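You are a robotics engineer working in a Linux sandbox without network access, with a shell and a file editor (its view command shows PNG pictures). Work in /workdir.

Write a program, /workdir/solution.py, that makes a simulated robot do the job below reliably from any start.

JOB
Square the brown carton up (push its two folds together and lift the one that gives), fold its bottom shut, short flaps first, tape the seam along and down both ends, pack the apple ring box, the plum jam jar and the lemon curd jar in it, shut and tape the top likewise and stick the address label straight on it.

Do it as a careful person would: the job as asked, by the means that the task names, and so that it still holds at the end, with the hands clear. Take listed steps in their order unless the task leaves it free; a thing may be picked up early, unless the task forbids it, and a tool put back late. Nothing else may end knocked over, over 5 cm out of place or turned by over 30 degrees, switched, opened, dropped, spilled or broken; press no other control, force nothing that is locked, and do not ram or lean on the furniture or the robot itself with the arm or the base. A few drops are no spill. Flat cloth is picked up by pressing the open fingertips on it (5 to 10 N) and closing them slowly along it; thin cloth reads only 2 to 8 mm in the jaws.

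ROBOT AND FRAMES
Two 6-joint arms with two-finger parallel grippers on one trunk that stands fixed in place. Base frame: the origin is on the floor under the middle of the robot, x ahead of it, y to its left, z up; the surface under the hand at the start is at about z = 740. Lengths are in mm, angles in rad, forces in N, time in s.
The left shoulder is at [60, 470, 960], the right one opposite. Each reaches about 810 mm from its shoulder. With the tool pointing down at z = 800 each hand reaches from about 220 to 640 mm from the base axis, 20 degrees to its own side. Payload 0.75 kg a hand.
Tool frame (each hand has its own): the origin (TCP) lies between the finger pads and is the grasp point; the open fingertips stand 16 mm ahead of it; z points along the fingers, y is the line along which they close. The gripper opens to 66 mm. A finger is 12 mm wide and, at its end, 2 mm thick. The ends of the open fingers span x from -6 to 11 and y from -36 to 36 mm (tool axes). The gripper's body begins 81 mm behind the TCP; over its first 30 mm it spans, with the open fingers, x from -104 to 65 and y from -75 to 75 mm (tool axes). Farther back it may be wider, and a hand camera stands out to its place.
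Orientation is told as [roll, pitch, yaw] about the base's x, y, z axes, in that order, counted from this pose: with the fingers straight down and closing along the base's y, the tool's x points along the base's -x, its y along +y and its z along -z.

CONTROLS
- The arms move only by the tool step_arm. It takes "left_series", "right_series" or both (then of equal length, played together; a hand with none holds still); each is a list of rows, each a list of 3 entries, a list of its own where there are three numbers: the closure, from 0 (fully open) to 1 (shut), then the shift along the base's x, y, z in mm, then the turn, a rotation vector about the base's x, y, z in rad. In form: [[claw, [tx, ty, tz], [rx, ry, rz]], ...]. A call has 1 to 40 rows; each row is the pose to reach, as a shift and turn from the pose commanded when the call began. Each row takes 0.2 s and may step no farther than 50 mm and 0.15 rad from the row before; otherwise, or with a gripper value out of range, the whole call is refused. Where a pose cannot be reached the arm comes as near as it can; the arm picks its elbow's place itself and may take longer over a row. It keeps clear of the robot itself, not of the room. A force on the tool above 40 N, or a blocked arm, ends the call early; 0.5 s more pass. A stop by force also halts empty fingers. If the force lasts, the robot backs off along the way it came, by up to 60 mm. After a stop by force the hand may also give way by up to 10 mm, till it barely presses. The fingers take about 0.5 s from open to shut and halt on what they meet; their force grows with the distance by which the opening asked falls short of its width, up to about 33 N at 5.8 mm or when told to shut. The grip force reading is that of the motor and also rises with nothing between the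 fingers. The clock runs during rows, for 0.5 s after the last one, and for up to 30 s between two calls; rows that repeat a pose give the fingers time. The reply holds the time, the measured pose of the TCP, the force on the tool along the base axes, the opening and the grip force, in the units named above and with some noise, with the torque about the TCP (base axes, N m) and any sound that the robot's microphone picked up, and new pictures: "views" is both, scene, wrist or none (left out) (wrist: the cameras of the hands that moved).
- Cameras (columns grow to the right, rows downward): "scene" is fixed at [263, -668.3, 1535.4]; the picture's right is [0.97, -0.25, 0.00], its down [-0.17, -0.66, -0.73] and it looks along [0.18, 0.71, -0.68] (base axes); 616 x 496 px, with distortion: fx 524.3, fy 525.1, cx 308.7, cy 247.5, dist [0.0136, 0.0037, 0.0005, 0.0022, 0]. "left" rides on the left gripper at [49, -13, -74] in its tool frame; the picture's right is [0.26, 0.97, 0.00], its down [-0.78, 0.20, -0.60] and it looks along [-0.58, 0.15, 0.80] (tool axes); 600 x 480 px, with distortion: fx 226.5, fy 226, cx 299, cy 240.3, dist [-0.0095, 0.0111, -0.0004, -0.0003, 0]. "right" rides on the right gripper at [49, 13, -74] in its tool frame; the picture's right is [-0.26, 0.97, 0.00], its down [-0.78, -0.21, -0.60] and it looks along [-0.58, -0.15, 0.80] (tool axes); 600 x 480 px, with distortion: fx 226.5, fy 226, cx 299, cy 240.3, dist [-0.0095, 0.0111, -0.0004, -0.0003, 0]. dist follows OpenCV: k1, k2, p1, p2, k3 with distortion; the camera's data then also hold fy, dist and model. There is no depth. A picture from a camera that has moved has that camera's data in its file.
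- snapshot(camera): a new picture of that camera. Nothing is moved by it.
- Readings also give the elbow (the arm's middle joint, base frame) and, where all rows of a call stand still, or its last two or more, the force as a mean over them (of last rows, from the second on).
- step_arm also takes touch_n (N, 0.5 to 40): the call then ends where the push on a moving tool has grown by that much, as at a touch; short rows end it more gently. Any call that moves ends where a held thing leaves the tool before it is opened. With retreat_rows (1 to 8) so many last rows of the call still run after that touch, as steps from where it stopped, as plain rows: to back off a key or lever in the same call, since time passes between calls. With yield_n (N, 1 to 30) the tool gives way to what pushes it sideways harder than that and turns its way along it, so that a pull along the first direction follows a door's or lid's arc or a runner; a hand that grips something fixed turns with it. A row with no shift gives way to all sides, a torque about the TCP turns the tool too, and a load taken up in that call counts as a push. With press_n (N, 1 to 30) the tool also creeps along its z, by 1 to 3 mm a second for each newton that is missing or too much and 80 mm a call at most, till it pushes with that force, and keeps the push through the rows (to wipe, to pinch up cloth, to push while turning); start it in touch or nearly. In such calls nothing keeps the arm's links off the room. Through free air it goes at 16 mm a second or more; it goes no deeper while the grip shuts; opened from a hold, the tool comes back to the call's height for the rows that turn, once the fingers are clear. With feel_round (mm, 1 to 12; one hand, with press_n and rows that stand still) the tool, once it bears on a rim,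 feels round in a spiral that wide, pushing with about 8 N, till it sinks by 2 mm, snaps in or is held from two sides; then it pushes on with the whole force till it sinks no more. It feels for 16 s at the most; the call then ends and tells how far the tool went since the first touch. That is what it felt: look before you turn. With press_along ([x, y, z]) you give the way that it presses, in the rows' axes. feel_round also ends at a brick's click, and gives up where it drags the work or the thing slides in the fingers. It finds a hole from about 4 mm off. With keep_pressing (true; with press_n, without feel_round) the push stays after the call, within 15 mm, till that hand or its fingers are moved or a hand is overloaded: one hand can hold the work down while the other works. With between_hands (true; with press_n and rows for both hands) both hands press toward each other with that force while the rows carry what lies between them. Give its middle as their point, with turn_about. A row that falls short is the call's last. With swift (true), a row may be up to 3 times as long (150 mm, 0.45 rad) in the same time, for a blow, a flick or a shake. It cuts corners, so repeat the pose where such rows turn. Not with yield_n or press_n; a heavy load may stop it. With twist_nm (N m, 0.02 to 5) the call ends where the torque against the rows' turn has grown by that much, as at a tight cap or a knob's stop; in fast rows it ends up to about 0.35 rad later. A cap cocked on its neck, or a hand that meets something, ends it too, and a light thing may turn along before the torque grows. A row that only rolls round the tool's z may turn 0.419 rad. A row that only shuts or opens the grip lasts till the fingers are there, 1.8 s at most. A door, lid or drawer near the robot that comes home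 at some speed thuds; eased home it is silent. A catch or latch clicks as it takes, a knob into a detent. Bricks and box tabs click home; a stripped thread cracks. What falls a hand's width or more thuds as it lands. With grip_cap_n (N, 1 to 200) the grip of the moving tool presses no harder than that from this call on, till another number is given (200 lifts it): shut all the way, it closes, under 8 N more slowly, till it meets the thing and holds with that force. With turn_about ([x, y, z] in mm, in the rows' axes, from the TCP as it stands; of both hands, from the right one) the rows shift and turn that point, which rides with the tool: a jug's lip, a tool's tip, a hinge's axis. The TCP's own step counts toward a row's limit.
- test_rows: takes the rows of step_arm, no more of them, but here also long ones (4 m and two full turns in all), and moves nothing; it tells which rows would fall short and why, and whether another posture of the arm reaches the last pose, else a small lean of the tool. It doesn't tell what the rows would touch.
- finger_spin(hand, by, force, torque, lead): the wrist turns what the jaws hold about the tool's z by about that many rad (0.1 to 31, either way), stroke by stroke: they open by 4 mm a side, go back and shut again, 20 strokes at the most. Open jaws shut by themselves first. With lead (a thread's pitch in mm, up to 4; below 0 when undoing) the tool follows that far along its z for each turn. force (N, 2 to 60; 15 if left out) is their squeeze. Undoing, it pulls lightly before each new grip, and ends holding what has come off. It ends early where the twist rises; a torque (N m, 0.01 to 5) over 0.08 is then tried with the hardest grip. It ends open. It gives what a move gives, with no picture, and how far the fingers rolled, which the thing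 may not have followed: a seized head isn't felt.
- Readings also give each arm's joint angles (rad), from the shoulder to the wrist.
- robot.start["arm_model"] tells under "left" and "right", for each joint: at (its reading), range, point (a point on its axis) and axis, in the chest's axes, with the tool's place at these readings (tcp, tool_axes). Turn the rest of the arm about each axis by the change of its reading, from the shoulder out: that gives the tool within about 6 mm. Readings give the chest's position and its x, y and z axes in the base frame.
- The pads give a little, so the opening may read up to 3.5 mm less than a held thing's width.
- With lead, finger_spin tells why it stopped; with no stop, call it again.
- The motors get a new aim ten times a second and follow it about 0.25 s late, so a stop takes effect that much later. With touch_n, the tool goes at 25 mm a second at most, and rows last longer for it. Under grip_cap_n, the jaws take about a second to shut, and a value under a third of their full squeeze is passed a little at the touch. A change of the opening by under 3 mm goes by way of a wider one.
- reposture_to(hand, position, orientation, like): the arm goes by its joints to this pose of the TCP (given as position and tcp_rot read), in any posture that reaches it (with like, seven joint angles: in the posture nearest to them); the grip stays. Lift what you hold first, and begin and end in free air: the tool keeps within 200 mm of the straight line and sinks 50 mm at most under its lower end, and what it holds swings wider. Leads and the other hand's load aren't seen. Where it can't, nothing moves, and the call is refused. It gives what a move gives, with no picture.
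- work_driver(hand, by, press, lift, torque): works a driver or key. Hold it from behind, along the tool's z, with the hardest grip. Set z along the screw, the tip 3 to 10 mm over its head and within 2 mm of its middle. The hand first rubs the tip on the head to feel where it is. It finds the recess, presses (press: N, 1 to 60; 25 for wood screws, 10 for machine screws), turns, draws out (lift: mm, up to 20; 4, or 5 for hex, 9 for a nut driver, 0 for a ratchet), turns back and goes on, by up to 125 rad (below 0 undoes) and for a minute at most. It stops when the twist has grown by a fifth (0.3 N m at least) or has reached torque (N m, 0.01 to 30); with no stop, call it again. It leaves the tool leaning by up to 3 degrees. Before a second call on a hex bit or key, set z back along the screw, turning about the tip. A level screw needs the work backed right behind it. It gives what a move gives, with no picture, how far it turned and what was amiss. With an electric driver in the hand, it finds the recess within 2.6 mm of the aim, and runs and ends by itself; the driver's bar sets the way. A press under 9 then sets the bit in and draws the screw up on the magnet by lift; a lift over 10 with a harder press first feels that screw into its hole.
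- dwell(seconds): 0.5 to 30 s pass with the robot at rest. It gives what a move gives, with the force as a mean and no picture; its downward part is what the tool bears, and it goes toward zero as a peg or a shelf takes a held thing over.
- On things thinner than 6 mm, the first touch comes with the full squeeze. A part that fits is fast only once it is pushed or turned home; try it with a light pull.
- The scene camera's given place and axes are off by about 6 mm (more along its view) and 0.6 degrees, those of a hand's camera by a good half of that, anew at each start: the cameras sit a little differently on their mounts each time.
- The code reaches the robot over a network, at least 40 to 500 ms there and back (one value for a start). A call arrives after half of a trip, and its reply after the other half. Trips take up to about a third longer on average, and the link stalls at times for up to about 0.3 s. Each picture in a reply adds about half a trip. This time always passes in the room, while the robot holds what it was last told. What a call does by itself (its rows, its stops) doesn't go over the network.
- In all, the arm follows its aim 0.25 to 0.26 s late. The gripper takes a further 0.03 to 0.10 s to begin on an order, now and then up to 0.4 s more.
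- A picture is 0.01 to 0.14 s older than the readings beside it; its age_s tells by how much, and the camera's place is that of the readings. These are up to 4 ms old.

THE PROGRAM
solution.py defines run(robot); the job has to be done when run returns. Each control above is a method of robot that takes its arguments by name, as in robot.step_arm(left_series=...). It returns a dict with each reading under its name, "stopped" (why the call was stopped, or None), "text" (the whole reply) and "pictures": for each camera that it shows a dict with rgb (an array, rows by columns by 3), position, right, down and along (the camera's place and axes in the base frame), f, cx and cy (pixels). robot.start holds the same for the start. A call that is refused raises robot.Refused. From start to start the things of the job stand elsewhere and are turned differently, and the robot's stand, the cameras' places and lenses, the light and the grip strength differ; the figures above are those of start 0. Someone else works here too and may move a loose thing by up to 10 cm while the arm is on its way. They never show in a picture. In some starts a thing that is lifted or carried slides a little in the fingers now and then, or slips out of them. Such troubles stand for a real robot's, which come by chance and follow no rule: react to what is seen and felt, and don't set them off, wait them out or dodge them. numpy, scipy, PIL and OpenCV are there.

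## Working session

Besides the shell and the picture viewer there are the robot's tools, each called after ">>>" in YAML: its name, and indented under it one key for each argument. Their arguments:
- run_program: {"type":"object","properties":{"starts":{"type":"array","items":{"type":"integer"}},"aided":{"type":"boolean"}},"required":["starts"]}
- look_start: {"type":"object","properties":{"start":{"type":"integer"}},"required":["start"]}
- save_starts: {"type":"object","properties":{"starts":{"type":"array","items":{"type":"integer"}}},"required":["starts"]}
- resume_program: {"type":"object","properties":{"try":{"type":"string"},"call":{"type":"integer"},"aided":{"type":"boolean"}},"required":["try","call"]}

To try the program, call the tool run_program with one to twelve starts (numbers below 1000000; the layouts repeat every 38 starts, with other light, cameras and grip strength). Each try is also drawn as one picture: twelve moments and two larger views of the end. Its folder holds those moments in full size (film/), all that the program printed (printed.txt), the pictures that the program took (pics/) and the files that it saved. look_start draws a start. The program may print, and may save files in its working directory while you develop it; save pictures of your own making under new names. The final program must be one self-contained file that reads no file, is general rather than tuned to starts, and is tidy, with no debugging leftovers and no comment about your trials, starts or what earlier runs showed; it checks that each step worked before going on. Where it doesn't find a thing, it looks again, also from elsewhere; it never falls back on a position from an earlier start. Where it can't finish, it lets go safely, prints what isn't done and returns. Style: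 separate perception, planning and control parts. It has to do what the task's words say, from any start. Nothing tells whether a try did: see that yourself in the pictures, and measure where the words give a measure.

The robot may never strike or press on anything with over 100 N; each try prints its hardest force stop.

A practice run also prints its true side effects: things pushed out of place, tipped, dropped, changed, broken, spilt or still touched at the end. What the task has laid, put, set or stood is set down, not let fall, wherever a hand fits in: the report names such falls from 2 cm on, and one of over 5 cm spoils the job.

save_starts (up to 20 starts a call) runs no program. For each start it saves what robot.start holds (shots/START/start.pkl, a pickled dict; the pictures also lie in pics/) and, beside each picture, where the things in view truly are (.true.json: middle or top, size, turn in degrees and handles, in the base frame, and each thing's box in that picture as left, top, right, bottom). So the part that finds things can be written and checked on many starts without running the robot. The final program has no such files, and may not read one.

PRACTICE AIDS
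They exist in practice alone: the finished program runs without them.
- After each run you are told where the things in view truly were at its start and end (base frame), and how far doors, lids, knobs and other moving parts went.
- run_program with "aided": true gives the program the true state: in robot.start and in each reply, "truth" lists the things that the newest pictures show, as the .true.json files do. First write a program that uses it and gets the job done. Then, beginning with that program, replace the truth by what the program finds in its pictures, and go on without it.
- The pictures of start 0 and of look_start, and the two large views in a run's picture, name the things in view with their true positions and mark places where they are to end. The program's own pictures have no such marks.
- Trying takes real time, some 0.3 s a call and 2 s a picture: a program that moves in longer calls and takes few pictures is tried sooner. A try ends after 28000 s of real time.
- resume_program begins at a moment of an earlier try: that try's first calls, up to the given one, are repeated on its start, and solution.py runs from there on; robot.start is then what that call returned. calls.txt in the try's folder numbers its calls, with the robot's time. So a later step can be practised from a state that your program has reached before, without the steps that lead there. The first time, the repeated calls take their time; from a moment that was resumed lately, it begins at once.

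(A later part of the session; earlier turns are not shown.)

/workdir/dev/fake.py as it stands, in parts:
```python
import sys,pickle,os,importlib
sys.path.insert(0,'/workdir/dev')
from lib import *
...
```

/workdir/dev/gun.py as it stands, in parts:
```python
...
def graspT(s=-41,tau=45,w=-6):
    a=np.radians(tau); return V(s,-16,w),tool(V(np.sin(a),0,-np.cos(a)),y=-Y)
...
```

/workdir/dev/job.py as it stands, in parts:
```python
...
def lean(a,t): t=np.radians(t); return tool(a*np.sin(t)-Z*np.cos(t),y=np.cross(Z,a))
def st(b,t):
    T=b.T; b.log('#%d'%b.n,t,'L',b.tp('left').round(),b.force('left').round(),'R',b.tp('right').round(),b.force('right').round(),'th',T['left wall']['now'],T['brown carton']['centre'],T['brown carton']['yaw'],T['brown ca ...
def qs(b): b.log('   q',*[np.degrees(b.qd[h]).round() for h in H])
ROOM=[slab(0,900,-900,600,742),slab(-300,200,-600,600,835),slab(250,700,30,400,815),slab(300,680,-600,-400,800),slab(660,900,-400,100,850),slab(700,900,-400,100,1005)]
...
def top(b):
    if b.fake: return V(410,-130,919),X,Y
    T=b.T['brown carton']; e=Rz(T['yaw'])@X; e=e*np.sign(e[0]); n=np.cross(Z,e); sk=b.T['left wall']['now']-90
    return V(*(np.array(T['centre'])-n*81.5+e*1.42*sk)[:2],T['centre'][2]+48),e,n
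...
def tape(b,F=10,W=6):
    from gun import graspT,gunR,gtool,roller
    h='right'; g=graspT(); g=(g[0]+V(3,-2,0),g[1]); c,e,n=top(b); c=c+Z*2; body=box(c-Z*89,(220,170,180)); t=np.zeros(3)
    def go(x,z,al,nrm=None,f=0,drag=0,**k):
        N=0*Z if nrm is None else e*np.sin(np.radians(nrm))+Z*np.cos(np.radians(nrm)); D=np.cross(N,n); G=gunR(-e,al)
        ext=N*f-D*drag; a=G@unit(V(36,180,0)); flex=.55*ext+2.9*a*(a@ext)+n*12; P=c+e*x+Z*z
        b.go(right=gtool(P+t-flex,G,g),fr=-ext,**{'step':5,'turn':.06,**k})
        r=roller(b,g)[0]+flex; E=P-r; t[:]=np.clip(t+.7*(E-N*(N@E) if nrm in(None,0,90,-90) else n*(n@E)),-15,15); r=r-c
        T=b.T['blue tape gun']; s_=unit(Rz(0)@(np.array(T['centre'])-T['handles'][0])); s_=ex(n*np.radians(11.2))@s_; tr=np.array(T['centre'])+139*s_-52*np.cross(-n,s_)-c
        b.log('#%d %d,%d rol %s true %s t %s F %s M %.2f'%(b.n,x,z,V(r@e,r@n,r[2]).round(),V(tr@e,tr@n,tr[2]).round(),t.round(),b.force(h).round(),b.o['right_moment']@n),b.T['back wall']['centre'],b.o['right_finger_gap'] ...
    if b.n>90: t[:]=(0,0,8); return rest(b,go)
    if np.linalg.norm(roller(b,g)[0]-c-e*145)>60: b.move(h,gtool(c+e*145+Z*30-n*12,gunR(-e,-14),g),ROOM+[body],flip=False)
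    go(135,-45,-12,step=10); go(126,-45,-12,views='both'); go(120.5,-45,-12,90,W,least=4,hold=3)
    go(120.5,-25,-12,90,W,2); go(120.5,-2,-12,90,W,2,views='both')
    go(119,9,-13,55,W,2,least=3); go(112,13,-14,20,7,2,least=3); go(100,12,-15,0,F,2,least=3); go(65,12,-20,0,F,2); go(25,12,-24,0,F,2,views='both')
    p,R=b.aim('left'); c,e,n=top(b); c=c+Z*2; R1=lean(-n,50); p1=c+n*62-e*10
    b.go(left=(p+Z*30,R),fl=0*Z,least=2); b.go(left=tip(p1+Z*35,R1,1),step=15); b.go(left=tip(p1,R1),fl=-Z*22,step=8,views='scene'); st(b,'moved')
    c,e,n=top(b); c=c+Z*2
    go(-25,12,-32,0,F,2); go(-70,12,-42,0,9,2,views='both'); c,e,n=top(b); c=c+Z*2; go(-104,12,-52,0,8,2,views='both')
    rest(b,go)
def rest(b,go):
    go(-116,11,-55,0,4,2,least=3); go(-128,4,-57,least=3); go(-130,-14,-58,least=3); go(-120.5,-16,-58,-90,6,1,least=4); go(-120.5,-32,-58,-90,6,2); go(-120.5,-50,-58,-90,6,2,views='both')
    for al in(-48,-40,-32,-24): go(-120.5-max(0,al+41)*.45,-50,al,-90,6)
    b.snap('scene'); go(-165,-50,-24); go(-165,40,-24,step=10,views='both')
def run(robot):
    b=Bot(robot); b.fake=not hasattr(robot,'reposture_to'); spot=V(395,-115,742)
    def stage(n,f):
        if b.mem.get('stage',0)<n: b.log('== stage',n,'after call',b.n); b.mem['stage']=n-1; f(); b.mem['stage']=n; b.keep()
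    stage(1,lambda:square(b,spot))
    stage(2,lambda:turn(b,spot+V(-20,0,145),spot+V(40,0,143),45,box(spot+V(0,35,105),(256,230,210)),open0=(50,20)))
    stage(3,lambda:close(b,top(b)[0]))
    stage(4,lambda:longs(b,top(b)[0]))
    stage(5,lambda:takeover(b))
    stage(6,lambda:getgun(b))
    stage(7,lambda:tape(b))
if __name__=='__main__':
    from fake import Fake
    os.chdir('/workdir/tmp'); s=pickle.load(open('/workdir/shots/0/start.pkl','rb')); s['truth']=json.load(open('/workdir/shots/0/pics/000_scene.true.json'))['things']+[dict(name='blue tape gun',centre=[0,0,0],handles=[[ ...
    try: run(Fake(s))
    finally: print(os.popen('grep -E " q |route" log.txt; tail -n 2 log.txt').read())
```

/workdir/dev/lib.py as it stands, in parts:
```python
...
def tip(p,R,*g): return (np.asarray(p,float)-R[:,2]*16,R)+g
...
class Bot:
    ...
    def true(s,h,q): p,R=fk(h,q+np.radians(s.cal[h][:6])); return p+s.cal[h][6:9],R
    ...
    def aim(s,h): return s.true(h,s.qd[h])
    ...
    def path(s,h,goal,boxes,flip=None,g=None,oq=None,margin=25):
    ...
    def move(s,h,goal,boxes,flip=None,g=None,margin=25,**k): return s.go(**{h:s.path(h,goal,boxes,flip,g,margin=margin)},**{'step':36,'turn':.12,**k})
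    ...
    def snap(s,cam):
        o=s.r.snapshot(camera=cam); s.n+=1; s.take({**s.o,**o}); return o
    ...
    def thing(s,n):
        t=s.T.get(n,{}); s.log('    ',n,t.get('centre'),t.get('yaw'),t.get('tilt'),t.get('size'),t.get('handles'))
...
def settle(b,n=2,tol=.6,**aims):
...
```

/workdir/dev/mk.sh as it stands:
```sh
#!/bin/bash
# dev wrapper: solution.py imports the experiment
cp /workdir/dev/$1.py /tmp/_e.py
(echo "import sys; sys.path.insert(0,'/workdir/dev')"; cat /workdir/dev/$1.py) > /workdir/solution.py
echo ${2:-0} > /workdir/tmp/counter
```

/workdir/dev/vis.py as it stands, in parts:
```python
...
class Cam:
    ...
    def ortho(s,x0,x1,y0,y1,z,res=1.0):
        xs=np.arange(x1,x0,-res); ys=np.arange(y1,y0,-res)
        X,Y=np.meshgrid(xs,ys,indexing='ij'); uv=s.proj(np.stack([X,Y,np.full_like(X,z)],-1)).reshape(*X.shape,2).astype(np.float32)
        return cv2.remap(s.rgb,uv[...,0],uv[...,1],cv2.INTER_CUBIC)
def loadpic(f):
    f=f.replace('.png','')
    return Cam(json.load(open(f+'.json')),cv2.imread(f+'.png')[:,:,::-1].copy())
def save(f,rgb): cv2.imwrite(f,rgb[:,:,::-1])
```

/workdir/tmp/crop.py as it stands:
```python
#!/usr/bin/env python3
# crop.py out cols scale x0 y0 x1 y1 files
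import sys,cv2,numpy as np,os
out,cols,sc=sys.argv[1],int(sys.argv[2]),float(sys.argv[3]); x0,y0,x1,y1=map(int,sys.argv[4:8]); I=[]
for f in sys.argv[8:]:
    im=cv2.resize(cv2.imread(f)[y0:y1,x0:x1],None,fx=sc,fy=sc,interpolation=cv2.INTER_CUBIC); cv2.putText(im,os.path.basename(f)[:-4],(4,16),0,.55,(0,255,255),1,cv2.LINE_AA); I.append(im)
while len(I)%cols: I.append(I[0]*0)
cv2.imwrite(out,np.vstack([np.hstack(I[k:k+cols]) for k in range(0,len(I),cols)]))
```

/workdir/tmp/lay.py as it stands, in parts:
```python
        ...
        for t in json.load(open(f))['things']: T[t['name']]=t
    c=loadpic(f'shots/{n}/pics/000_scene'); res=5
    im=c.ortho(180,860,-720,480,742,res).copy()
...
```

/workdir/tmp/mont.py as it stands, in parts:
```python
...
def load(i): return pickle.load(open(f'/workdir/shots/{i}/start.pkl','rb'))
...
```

View /workdir/tmp/a.png

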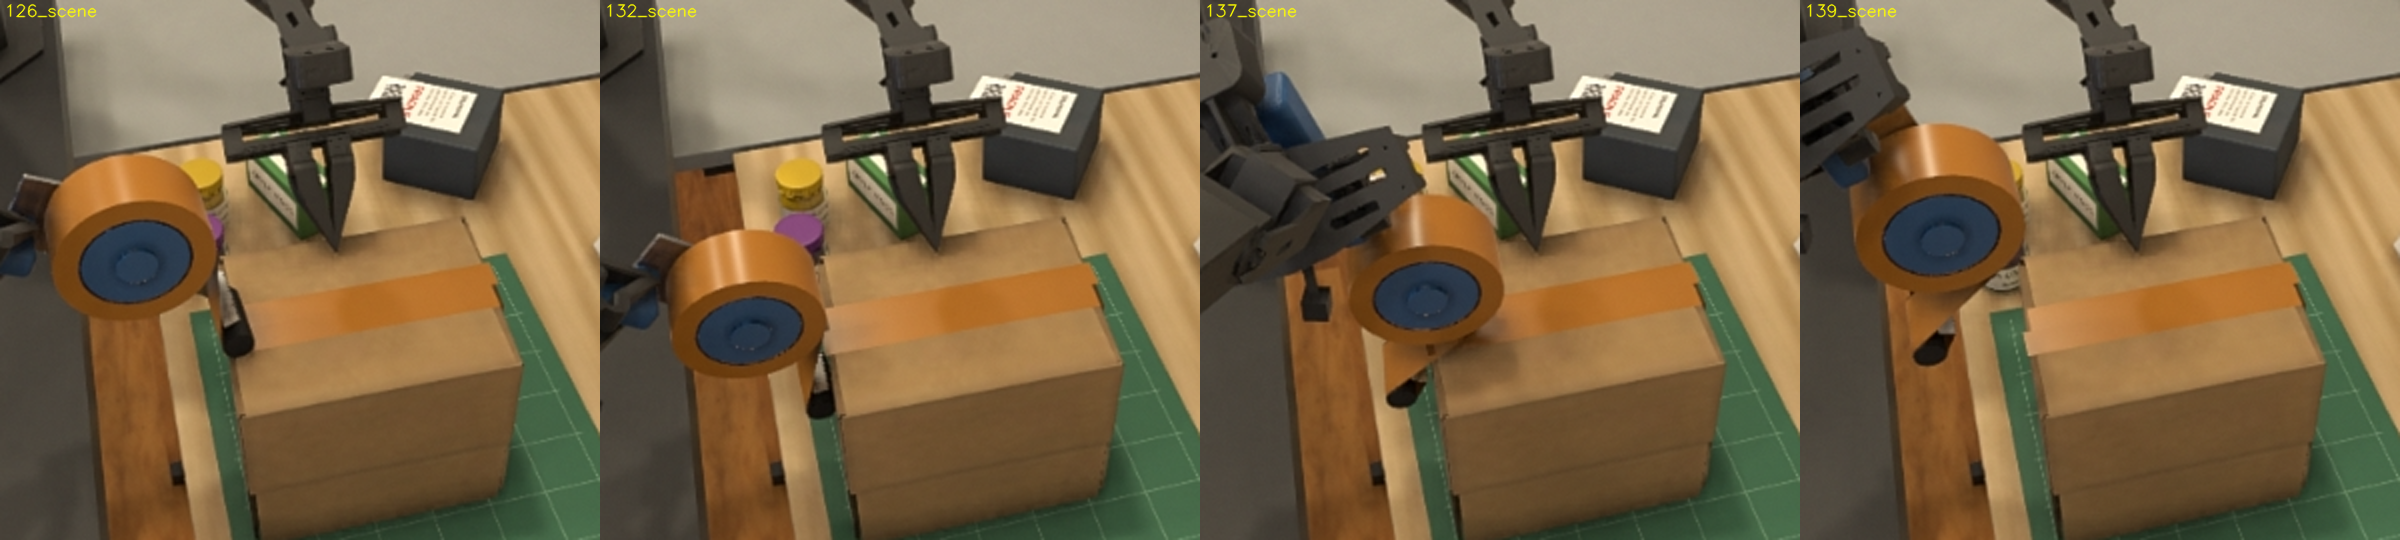

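```bash
cd /workdir; cat > tmp/lay2.py <<'E'
import json,cv2,numpy as np,glob
ims=[]
for s in range(38):
    T={t['name']:t for f in glob.glob(f'/workdir/shots/{s}/pics/*.true.json') for t in json.load(open(f))['things']}
    im=np.full((330,200,3),255,np.uint8)
    def P(x,y): return (int((x-150)/3.33),int((480-y)/3.33))
    def rect(c,size,yaw,col):
        a=np.radians(yaw); R=np.array([[np.cos(a),-np.sin(a)],[np.sin(a),np.cos(a)]])
        cv2.polylines(im,[np.array([P(*(np.array(c[:2])+R@(np.array(k)*size[:2]/2))) for k in((1,1),(1,-1),(-1,-1),(-1,1))])],True,col,1)
    for n,col in(('apple ring box',(0,160,0)),('plum jam jar',(160,0,160)),('lemon curd jar',(0,190,220)),('address label',(0,0,0)),('blue tape gun',(255,0,0))):
        if n in T: rect(T[n]['centre'],np.array(T[n]['size']),T[n]['yaw'],col)
    t=T.get('brown carton')
    if t:
        a=np.radians(t['yaw']); u=np.array([np.cos(a),np.sin(a)])
        rect(np.array(t['centre'][:2])+u*80,np.array([370,256]),t['yaw'],(0,90,160))
    rect((380,-20),np.array([217,166]),0,(0,0,255)); cv2.putText(im,str(s),(2,14),0,.5,(0,0,0)); cv2.rectangle(im,(0,0),(199,329),(128,128,128)); ims.append(im)
ims+=[ims[0]*0]*2
cv2.imwrite('tmp/a.png',np.vstack([np.hstack(ims[k:k+10]) for k in range(0,40,10)]))
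print(T['apple ring box'],T['plum jam jar'],T['address label'],sep='\n')
E
python3 tmp/lay2.py
```

```text
{'name': 'apple ring box', 'centre': [385.0, 250.0, 771.0], 'size': [115.0, 50.0, 62.0], 'yaw': -103.0, 'tilt': 0, 'foot_top_z': [740.0, 802.0], 'box': [314, 171, 386, 231]}
{'name': 'plum jam jar', 'centre': [430.0, 141.0, 775.0], 'size': [54.0, 54.0, 70.0], 'yaw': -93.0, 'tilt': 0, 'foot_top_z': [740.0, 810.0], 'box': [270, 191, 300, 233]}
{'name': 'address label', 'centre': [564.0, 189.0, 815.0], 'size': [76.0, 114.0, 0.0], 'yaw': -93.0, 'tilt': 0, 'foot_top_z': [814.0, 816.0], 'box': [268, 256, 318, 300]}
```

View /workdir/tmp/a.png

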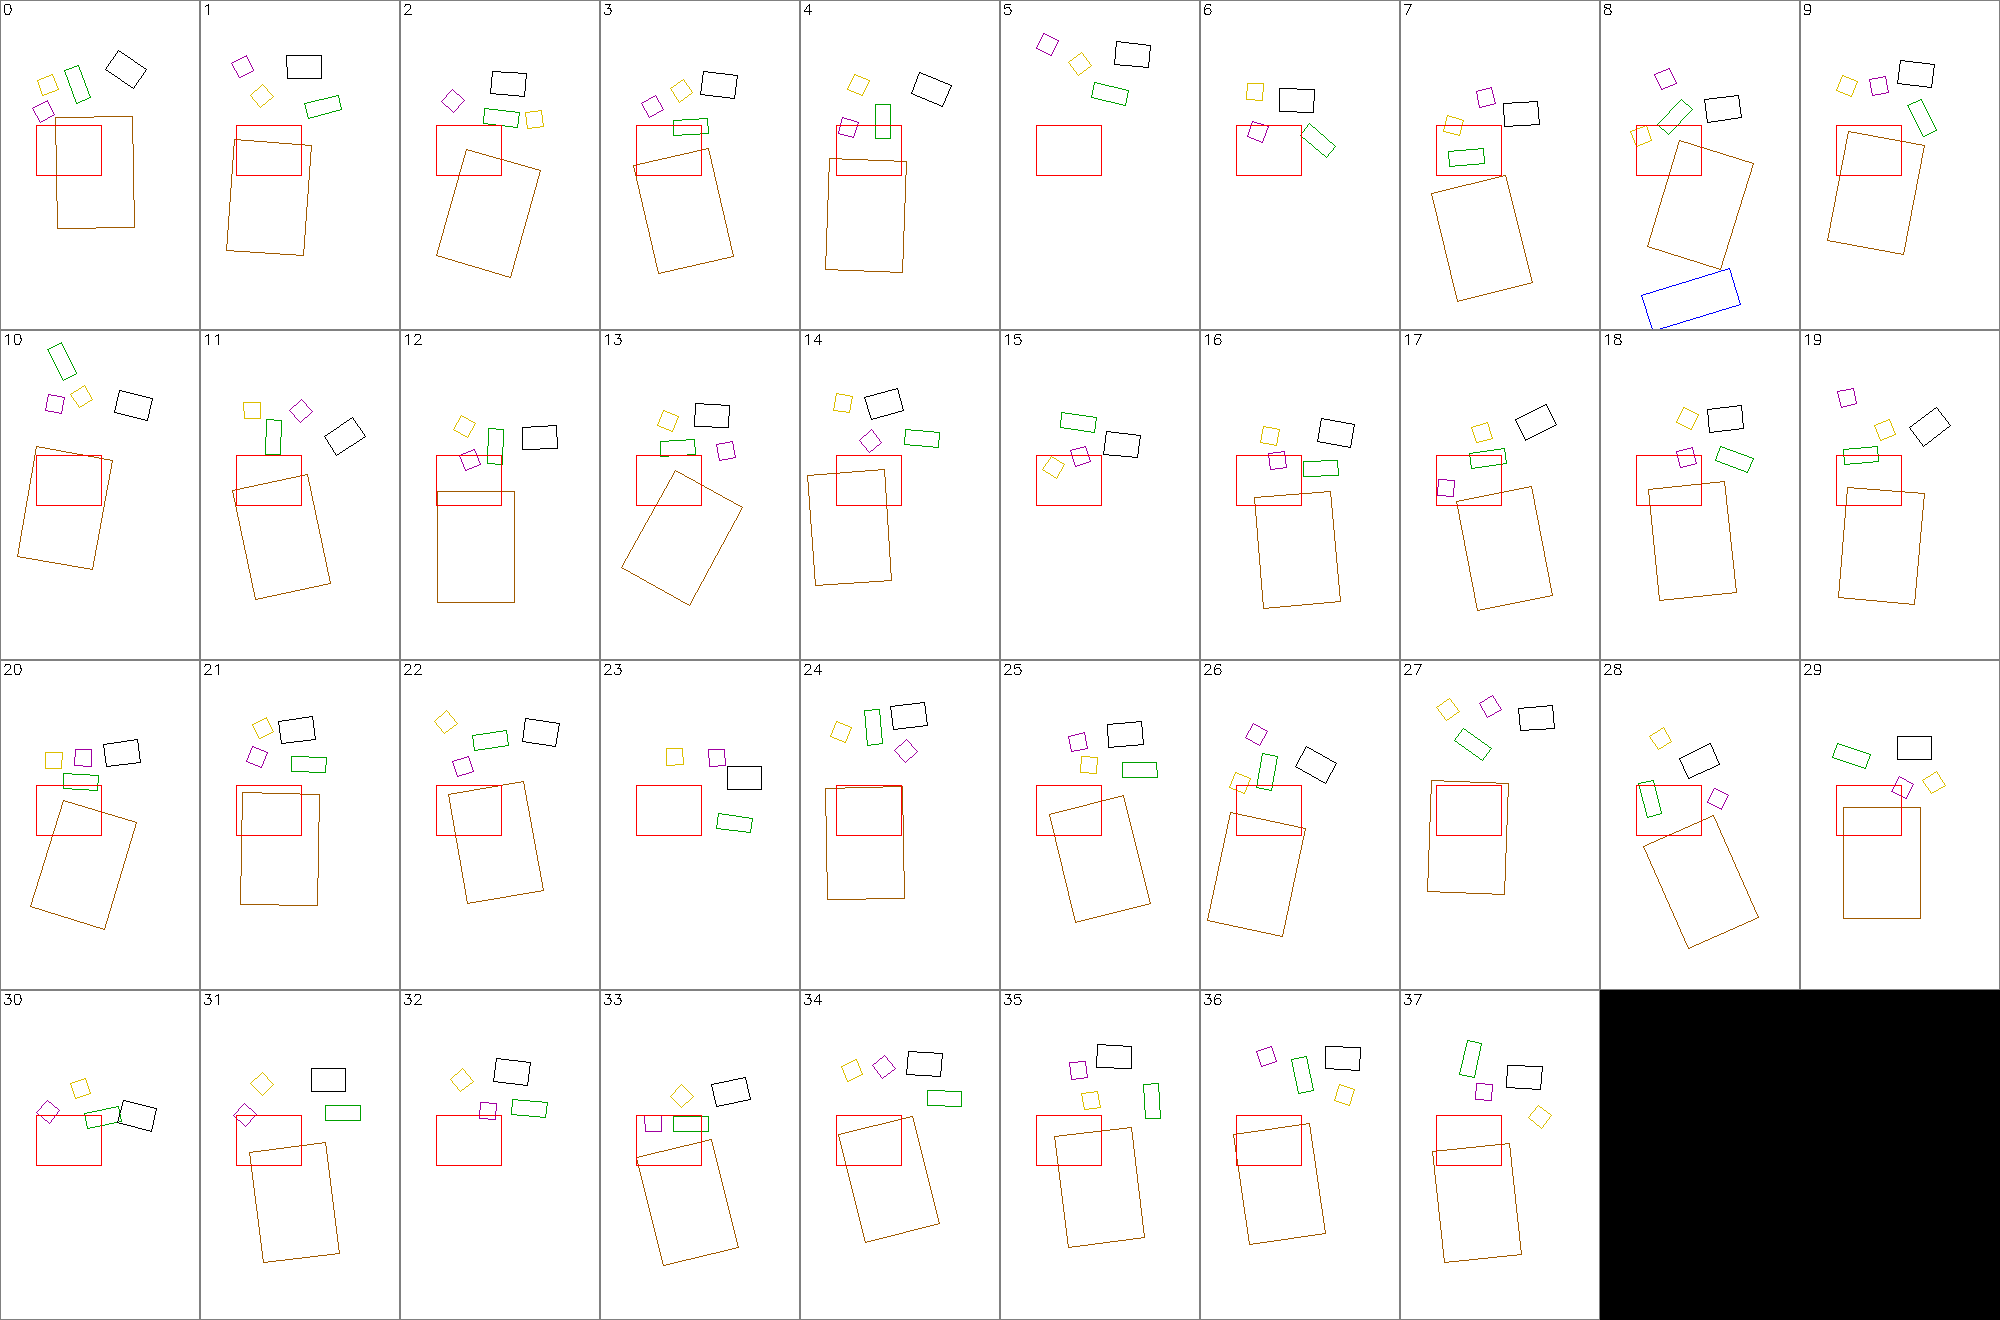

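```bash
cd /workdir; cat dev/vis.py; python3 - <<'E'
import sys; sys.path.insert(0,'/workdir/dev')
from vis import *
ims=[]
for n in (0,4,6,7,15,17,23,28,30,33,12,26):
    c=loadpic(f'shots/{n}/pics/000_scene'); res=2.2
    im=c.ortho(130,830,-330,570,740,res).copy()
    for x in range(200,801,100):
        for y in range(-300,501,100): cv2.circle(im,(int((570-y)/res),int((830-x)/res)),2 if y else 3,(255,0,0) if y else (0,0,255),-1)
    cv2.putText(im,str(n),(2,16),0,.6,(255,255,0),2); ims.append(im)
save('tmp/a.png',np.vstack([np.hstack(ims[k:k+4]) for k in range(0,12,4)]))
E
```

```text
import json,cv2,pickle,glob,os
from kin import *
class Cam:
    def __init__(s,d,rgb=None):
        s.p=np.array(d['position'],float); s.R=ortho(np.column_stack([d['right'],d['down'],d['along']]))
        s.K=np.array([[d['f'],0,d['cx']],[0,d.get('fy',d['f']),d['cy']],[0,0,1.]]); s.D=np.array(d.get('dist',[0]*5),float); s.rgb=rgb
    def proj(s,P):
        X=(np.asarray(P,float).reshape(-1,3)-s.p)@s.R
        z=np.maximum(X[:,2],1e-3); x,y=X[:,0]/z,X[:,1]/z; r=np.minimum(x*x+y*y,4); k1,k2,p1,p2,_=s.D; k=1+k1*r+k2*r*r
        return np.column_stack([s.K[0,0]*(x*k+2*p1*x*y+p2*(r+2*x*x))+s.K[0,2],s.K[1,1]*(y*k+p1*(r+2*y*y)+2*p2*x*y)+s.K[1,2]])
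    def ray(s,uv):
        n=cv2.undistortPoints(np.asarray(uv,float).reshape(-1,1,2),s.K,s.D).reshape(-1,2)
        return np.column_stack([n,np.ones(len(n))])@s.R.T
    def hit(s,uv,z):
        d=s.ray(uv); return s.p+d*((z-s.p[2])/d[:,2])[:,None]
    def ortho(s,x0,x1,y0,y1,z,res=1.0):
        xs=np.arange(x1,x0,-res); ys=np.arange(y1,y0,-res)
        X,Y=np.meshgrid(xs,ys,indexing='ij'); uv=s.proj(np.stack([X,Y,np.full_like(X,z)],-1)).reshape(*X.shape,2).astype(np.float32)
        return cv2.remap(s.rgb,uv[...,0],uv[...,1],cv2.INTER_CUBIC)
def loadpic(f):
    f=f.replace('.png','')
    return Cam(json.load(open(f+'.json')),cv2.imread(f+'.png')[:,:,::-1].copy())
def save(f,rgb): cv2.imwrite(f,rgb[:,:,::-1])
```

View /workdir/tmp/a.png

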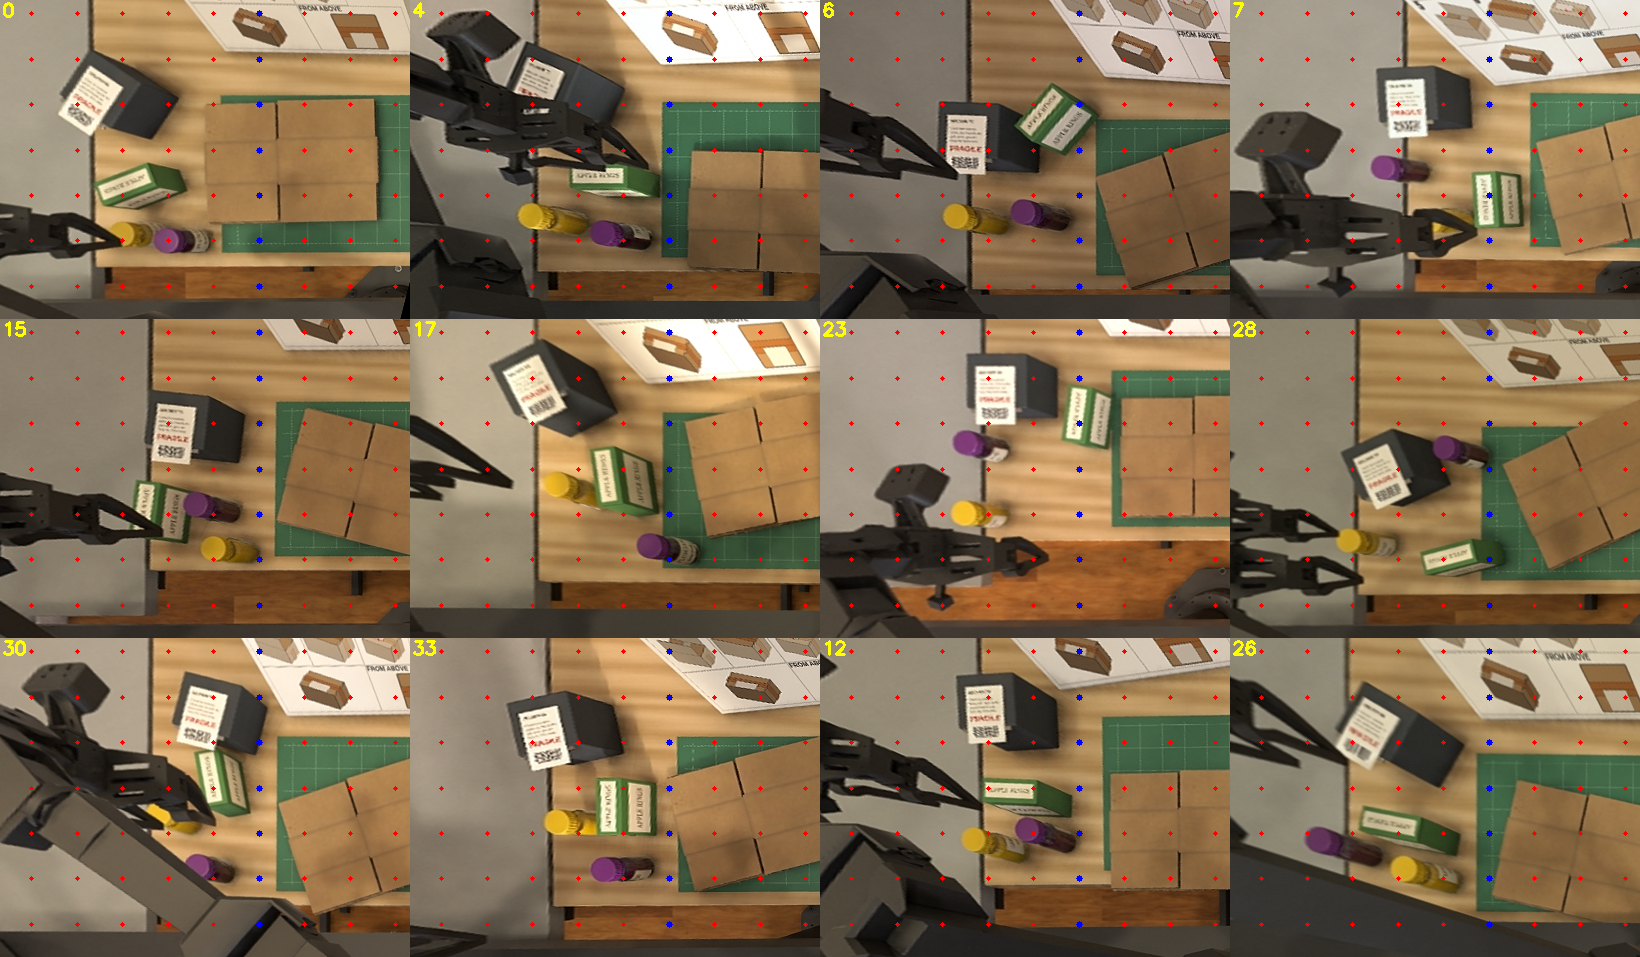

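```bash
cd /workdir
python3 - <<'E'
s=open('dev/job.py').read()
s=s.replace("    if b.n>90: t[:]=(0,0,8); return rest(b,go)\n","").replace("    rest(b,go)\ndef rest(b,go):\n","")
z=s.index('def run(')
s=s[:z]+'''def putgun(b,height=180):
    from gun import graspT
    h='right'; c,e,n=top(b); body=box(V(c[0],c[1],742+height/2),(220,170,height))
    p,R=b.aim('left'); b.go(left=(p+Z*70+Y*60,R),fl=0*Z)
    c=V(487,-477,769); G=Rz(19); g=graspT(); p,R=c+G@g[0],G@g[1]
    b.move(h,(p+Z*110,R),ROOM[:3]+ROOM[4:]+[body],flip=False); b.go(right=(p+Z*25,R),step=15); settle(b,right=(p+Z*25,R),tol=2,n=1); b.snap(h); b.thing('blue tape gun')
    b.load[h]=None; b.mem['at']={}; b.mem['held']={}
    b.go(right=(b.aim(h)[0]-Z*25,R),step=5,views='wrist'); st(b,'down'); b.thing('blue tape gun')
    b.go(right=(None,None,.3),hold=3); b.go(right=(b.aim(h)[0]+Z*90,R),step=15,views='wrist'); b.thing('blue tape gun')
def roll(b,c0,c1,top,body,phi0=0,t1=50,g=.25,f=7):
    def clamp(c,phi,gap,t=65):
        G=Ry(phi0+phi-90); return dict(left=tip(c+Y*gap,G@lean(-Y,t)),right=tip(c-Y*gap,G@lean(Y,t)))
    k=clamp(c0+Z*30,0,118)
    for h in H: b.move(h,k[h],ROOM+[body],flip=True,g=g)
    b.go(**clamp(c0,0,102),step=15); b.go(**clamp(c0,0,82),step=8); st(b,'near')
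    b.go(**clamp(c0,0,82),fl=-Y*f,fr=Y*f,least=4,views='scene'); st(b,'clamped')
    W=[clamp(V(c0[0],c0[1],top),0,82)]+[clamp(V(*(c0+(c1-c0)*a/90)[:2],top+(c1[2]+30-top)*max(0,a-50)/40),a,82,65+(t1-65)*a/90) for a in range(10,91,10)]
    b.go(**{h:[w[h] for w in W] for h in H},step=12,views='scene'); st(b,'turned'); qs(b)
    b.go(**clamp(c1,90,82,t1),step=6); st(b,'down')
    b.go(**clamp(c1,90,82,t1),fl=0*Y,fr=0*Y,least=3)
    b.go(**clamp(c1,90,110,t1),step=8,views='scene'); st(b,'free')
def flip1(b,spot):
    c,e,n=top(b); c0=V(c[0],c[1],885); roll(b,c0,V(spot[0]+50,(c[1]+spot[1])/2,742+108),742+200,box(c-Z*89,(220,170,180)),phi0=10)
def flip2(b,spot):
    T=b.T['brown carton']; c=V(T['centre'][0],T['centre'][1]-81.5,742+108) if not b.fake else V(spot[0]+35,-105,850)
    roll(b,c+V(-28,0,50),V(spot[0]+50,spot[1],742+3+76),742+200,box(c-X*40,(180,170,216)),t1=42)
'''+s[z:]
s=s.replace("    stage(7,lambda:tape(b))\n","    stage(7,lambda:tape(b))\n    stage(8,lambda:putgun(b))\n    stage(9,lambda:flip1(b,V(375,-85,742)))\n    stage(10,lambda:flip2(b,V(375,-85,742)))\n")
s=s.replace("    def stage(n,f):","    if b.n==107 and b.mem['stage']==6: b.mem['stage']=7\n    def stage(n,f):")
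open('dev/job.py','w').write(s)
E
python3 dev/job.py | tail -12; dev/mk.sh job; tail -n 3 runs/046_start0/calls.txt | cut -c1-150
```

```text
   route right 1 [-17.  14. 137. 111.  27.  39.] clr [21.]
   route right 3 [ 23.  31.  44.  37.  76. -72.] clr [12.]
   route right 3 [-17.   6. 136.  93.  25.  59.] clr [59.]
   route left 1 [ 47.  34. 110. -23. -52. -68.] clr [26.]
   route right 3 [  6.  22. 139. -62. -77. -65.] clr [33.]
   q [  40.   42.   73. -121.  -48.   99.] [  17.   24.  106. -121.  -61.   77.]
   route left 3 [ 48.  30. 119. -19. -61. -80.] clr [32.]
   route right 3 [ 12.  21. 144. -54. -81. -78.] clr [33.]
   q [  41.   39.   80. -131.  -39.   97.] [  24.   24.  108. -124.  -47.   75.]
#135 down L [408. -23. 825.] [-0. -0.  0.] R [ 415. -149.  814.] [-0. -0.  0.] th 2.0 [465.0, -14.0, 744.0] -89.0 0
#137 free L [430.  21. 834.] [-0. -0.  0.] R [ 428. -193.  821.] [-0. -0.  0.] th 2.0 [465.0, -14.0, 744.0] -89.0 0

105 260.3 s snapshot
106 263.8 s step_arm
107 266.8 s step_arm
```

>>> resume_program:
  try: "046_start0"
  call: 107
  aided: true

```text
start 0: the program ran to its end; ended at 339 s after 27 calls; force stops 0; side effects: none; picture: runs/047_start0/film.png
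truly, at the start (base frame, mm): brown carton middle [465.0, -14.0, 744.0], turned -89.0 degrees; apple ring box middle [408.0, 199.0, 771.0], turned 111.0 degrees; brown carton inside top [422.0, -15.0, 825.0], turned -89.0 degrees; plum jam jar middle [296.0, 109.0, 775.0], turned 28.0 degrees; lemon curd jar middle [309.0, 197.0, 775.0], turned 20.0 degrees; address label middle [569.0, 248.0, 815.0], turned -124.0 degrees; brown carton left bottom flap middle [379.0, 9.0, 750.0], turned to 0.0 degrees (shut 90.0, open 0.0); brown carton front bottom flap middle [376.0, -16.0, 744.0], turned to 0.0 degrees (shut 90.0, open 0.0); brown carton back bottom flap middle [379.0, -176.0, 753.0], turned to 0.0 degrees (shut 90.0, open 0.0); brown carton left wall middle [464.0, 11.0, 750.0], turned to 2.0 degrees (shut 90.0, open 0.0); brown carton right bottom flap middle [383.0, -201.0, 747.0], turned to -0.0 degrees (shut 90.0, open 0.0); brown carton back wall middle [467.0, -174.0, 753.0], turned to 178.0 degrees (shut 90.0, open 0.0); brown carton right wall middle [468.0, -199.0, 747.0], turned to 2.0 degrees (shut 90.0, open 0.0); brown carton left top flap middle [549.0, 13.0, 750.0], turned to 0.0 degrees (shut 90.0, open 0.0); brown carton front top flap middle [553.0, -12.0, 744.0], turned to 0.0 degrees (shut 90.0, open 0.0); brown carton back top flap middle [556.0, -172.0, 753.0], turned to 0.0 degrees (shut 90.0, open 0.0)
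truly, at the end (base frame, mm): brown carton middle [389.0, -70.0, 871.0], turned -174.0 degrees; apple ring box middle [408.0, 200.0, 771.0], turned 110.0 degrees; brown carton inside top [397.0, -151.0, 913.0], turned -174.0 degrees; plum jam jar middle [296.0, 109.0, 775.0], turned 28.0 degrees; lemon curd jar middle [309.0, 197.0, 775.0], turned 20.0 degrees; address label middle [569.0, 248.0, 815.0], turned -124.0 degrees; brown carton front bottom flap middle [393.0, -110.0, 919.0], turned to 90.3 degrees (shut 90.0, open 0.0); brown carton right bottom flap middle [328.0, -160.0, 915.0], turned to 90.0 degrees (shut 90.0, open 0.0); brown carton left bottom flap middle [460.0, -143.0, 915.0], turned to 90.0 degrees (shut 90.0, open 0.0); blue tape gun middle [488.0, -476.0, 769.0], turned 20.0 degrees; brown carton back bottom flap middle [395.0, -193.0, 919.0], turned to 90.1 degrees (shut 90.0, open 0.0); brown carton right wall middle [288.0, -163.0, 871.0], turned to 87.7 degrees (shut 90.0, open 0.0); brown carton front top flap middle [389.0, -70.0, 782.0], turned to 0.6 degrees (shut 90.0, open 0.0); brown carton left wall middle [500.0, -141.0, 871.0], turned to 87.7 degrees (shut 90.0, open 0.0); brown carton back wall middle [400.0, -233.0, 871.0], turned to 92.3 degrees (shut 90.0, open 0.0); brown carton right top flap middle [289.0, -163.0, 786.0], turned to 1.1 degrees (shut 90.0, open 0.0)
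truly, parts that move: brown carton left bottom flap turns from 90 (shut) to 0 (open) degrees: 0 at the start, 0 to 90 on the way, 90 at the end; brown carton front bottom flap turns from 90 (shut) to 0 (open) degrees: 0 at the start, 0 to 90.3 on the way, 90.3 at the end; brown carton back bottom flap turns from 90 (shut) to 0 (open) degrees: 0 at the start, 0 to 90.3 on the way, 90.1 at the end; brown carton left wall turns from 90 (shut) to 0 (open) degrees: 2 at the start, 2 to 87.7 on the way, 87.7 at the end; brown carton right bottom flap turns from 90 (shut) to 0 (open) degrees: -0 at the start, -0 to 90 on the way, 90 at the end; brown carton back wall turns from 90 (shut) to 0 (open) degrees: 178 at the start, 92.3 to 178 on the way, 92.3 at the end; brown carton right wall turns from 90 (shut) to 0 (open) degrees: 2 at the start, 2 to 87.7 on the way, 87.7 at the end; brown carton left top flap turns from 90 (shut) to 0 (open) degrees: 0 at the start, 0 to 0 on the way, 0 at the end
```

```bash
cd /workdir; R=$(tmp/L); cat $R/log.txt | cut -c1-200; python3 tmp/crop.py tmp/a.png 4 1.2 80 60 480 440 $R/pics/*_scene.png
```

```text
state from 046_start0/state.pkl 107 0.4
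== stage 8 after call 107
   route right 3 [-17.   6. 136.  93.  25.  59.] clr [59.]
     blue tape gun [487.0, -476.0, 793.0] 20.0 1 [307.0, 125.0, 58.0] [[405.0, -523.0, 793.0]]
#113 down L [391. -10. 991.] [ 3. -3. -1.] R [ 464. -503.  752.] [-3.  0.  2.] th 87.7 [408.0, -51.0, 871.0] 179.0 90
     blue tape gun [488.0, -476.0, 769.0] 20.0 0 [307.0, 125.0, 58.0] [[406.0, -524.0, 769.0]]
     blue tape gun [488.0, -476.0, 769.0] 20.0 0 [307.0, 125.0, 58.0] [[406.0, -524.0, 769.0]]
== stage 9 after call 115
   route left 1 [ 48.  34. 111. -22. -52. -69.] clr [26.]
   route right 3 [  5.  22. 141. -62. -77. -65.] clr [33.]
#120 near L [405. -50. 886.] [-2.  3.  3.] R [ 375. -456.  825.] [ 2. -1. -1.] th 87.7 [409.0, -54.0, 871.0] 179.0 90
#121 clamped L [382. -66. 887.] [-2.  4.  1.] R [ 366. -442.  826.] [ 1.  1. -1.] th 87.7 [389.0, -69.0, 871.0] -174.0 90
#122 turned L [388. -59. 943.] [ 1.  0. -4.] R [ 362. -430.  885.] [-2. -1. -1.] th 87.7 [389.0, -70.0, 871.0] -174.0 90
   q [  40.   42.   73. -121.  -48.   99.] [  17.   24.  106. -121.  -61.   77.]
#123 down L [390. -59. 930.] [-1.  0.  1.] R [ 364. -432.  857.] [1. 1. 2.] th 87.7 [389.0, -70.0, 871.0] -174.0 90
#125 free L [412. -14. 925.] [ 3. -4. -2.] R [ 368. -475.  857.] [-1.  1. -1.] th 87.7 [389.0, -70.0, 871.0] -174.0 90
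== stage 10 after call 125
   route left 3 [ 55.  33. 114. -12. -57. -84.] clr [32.]
   route right 3 [  1.  19. 150. -64. -85. -80.] clr [33.]
#129 near L [325. -64. 990.] [-3.  4.  2.] R [ 395. -520.  938.] [ 1. -1. -5.] th 87.7 [389.0, -70.0, 871.0] -174.0 90
#130 clamped L [306. -76. 992.] [-1.  3.  2.] R [ 388. -508.  940.] [ 2. -0. -3.] th 87.7 [389.0, -70.0, 871.0] -174.0 90
#131 turned L [ 350.  -49. 1044.] [ 3. -4. -3.] R [ 410. -470.  981.] [ 0. -1. -1.] th 87.7 [389.0, -70.0, 871.0] -174.0 90
   q [  41.   39.   80. -131.  -39.   97.] [  24.   24.  108. -124.  -47.   75.]
#132 down L [ 349.  -45. 1023.] [ 1. -0.  2.] R [ 411. -473.  957.] [0. 0. 2.] th 87.7 [389.0, -70.0, 871.0] -174.0 90
#134 free L [ 370.   -2. 1019.] [ 2. -4. -3.] R [ 420. -516.  960.] [-3.  2. -1.] th 87.7 [389.0, -70.0, 871.0] -174.0 90
```

View /workdir/tmp/a.png

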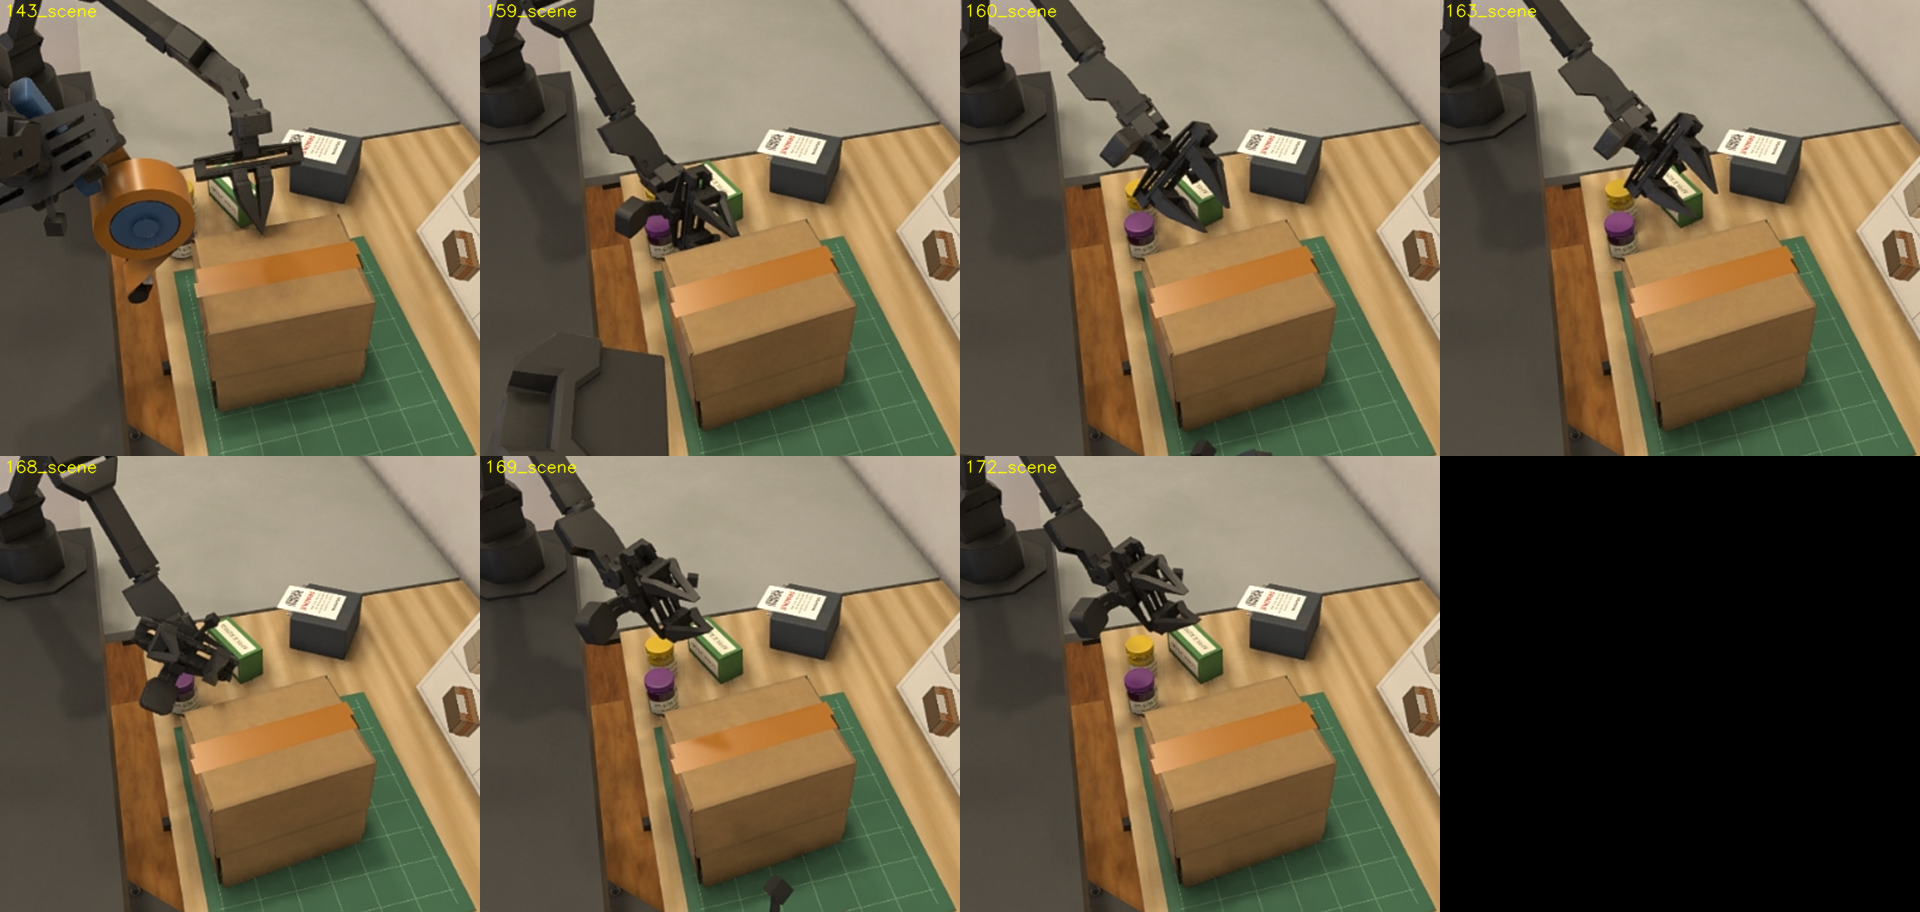

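```bash
cd /workdir; R=$(tmp/L); python3 - <<E
import pickle,numpy as np
for h in pickle.load(open('$R/hist.pkl','rb'))[8:14]:
    print(h['n'],h['time'],np.degrees(h['right_joint angles']).round(),h['right_position'],h['cmd']['right'][0].round(),[l[:260] for l in h['text'].split('\n') if l.startswith(('stop','taken')) or 'short' in l or 'reach' in l])
print(h['text'][:900])
E
```

```text
115 289.1 [-17.  10.   0. 137. 100.  26.  52.] [454.6, -499.5, 851.4] [ 462. -502.  867.] []
116 293.6 [-17.  10.   0. 136. 100.  26.  52.] [455.9, -499.9, 852.4] [ 462. -502.  867.] []
117 296.7 [-17.  10.   0. 131.  80.   1.  33.] [465.9, -588.7, 858.0] [ 504. -366.  928.] ["right hand out of reach, approached as far as the arm can: row 9 (row 9: the arm can't take that pose from this posture; short by 6.0 mm and 0.052 rad)"]
118 301.0 [-23.  10.   0. 166. -37. -61.  97.] [357.8, -482.3, 860.9] [ 387. -256.  916.] []
119 302.6 [-16.  23.   0. 166. -27. -73.  90.] [357.9, -465.7, 832.6] [ 392. -240.  890.] []
120 304.2 [ -7.  24.   0. 166. -18. -75.  90.] [362.3, -446.3, 831.7] [ 392. -220.  889.] []
time: 304.2
left_position: [409.9, -34.3, 879.0]
left_tcp_rot: [1.462, -0.11, -2.67]
left_wrist_force: [-1.7, 3.3, 2.6]
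left_moment: [-0.07, -0.03, 0.02]
left_finger_gap: 49.2
left_grasp_force: 0.0
left_joint angles: [0.894, 0.728, 0.0, 1.794, -0.284, -0.862, -1.295]
left_elbow: [213.0, 279.2, 1143.8]
right_position: [362.3, -446.3, 831.7]
right_tcp_rot: [1.143, 0.056, -1.384]
right_wrist_force: [1.7, -0.8, -1.1]
right_moment: [-0.01, 0.13, 0.04]
right_finger_gap: 50.0
right_grasp_force: 0.1
right_joint angles: [-0.117, 0.417, 0.0, 2.894, -0.309, -1.306, 1.574]
right_elbow: [234.2, -489.8, 1210.0]
left joints allow a turn about the tool's z of: [1.745, -4.363]
right joints allow a turn about the tool's z of: [1.396, -4.538]
chest position: [-0.1, 0.1, 960.0]
chest axes: [[1.0, 0.0, 0.0], [0.0, 1.0, 0.0], [0.0, 0.0, 1.0]]
```

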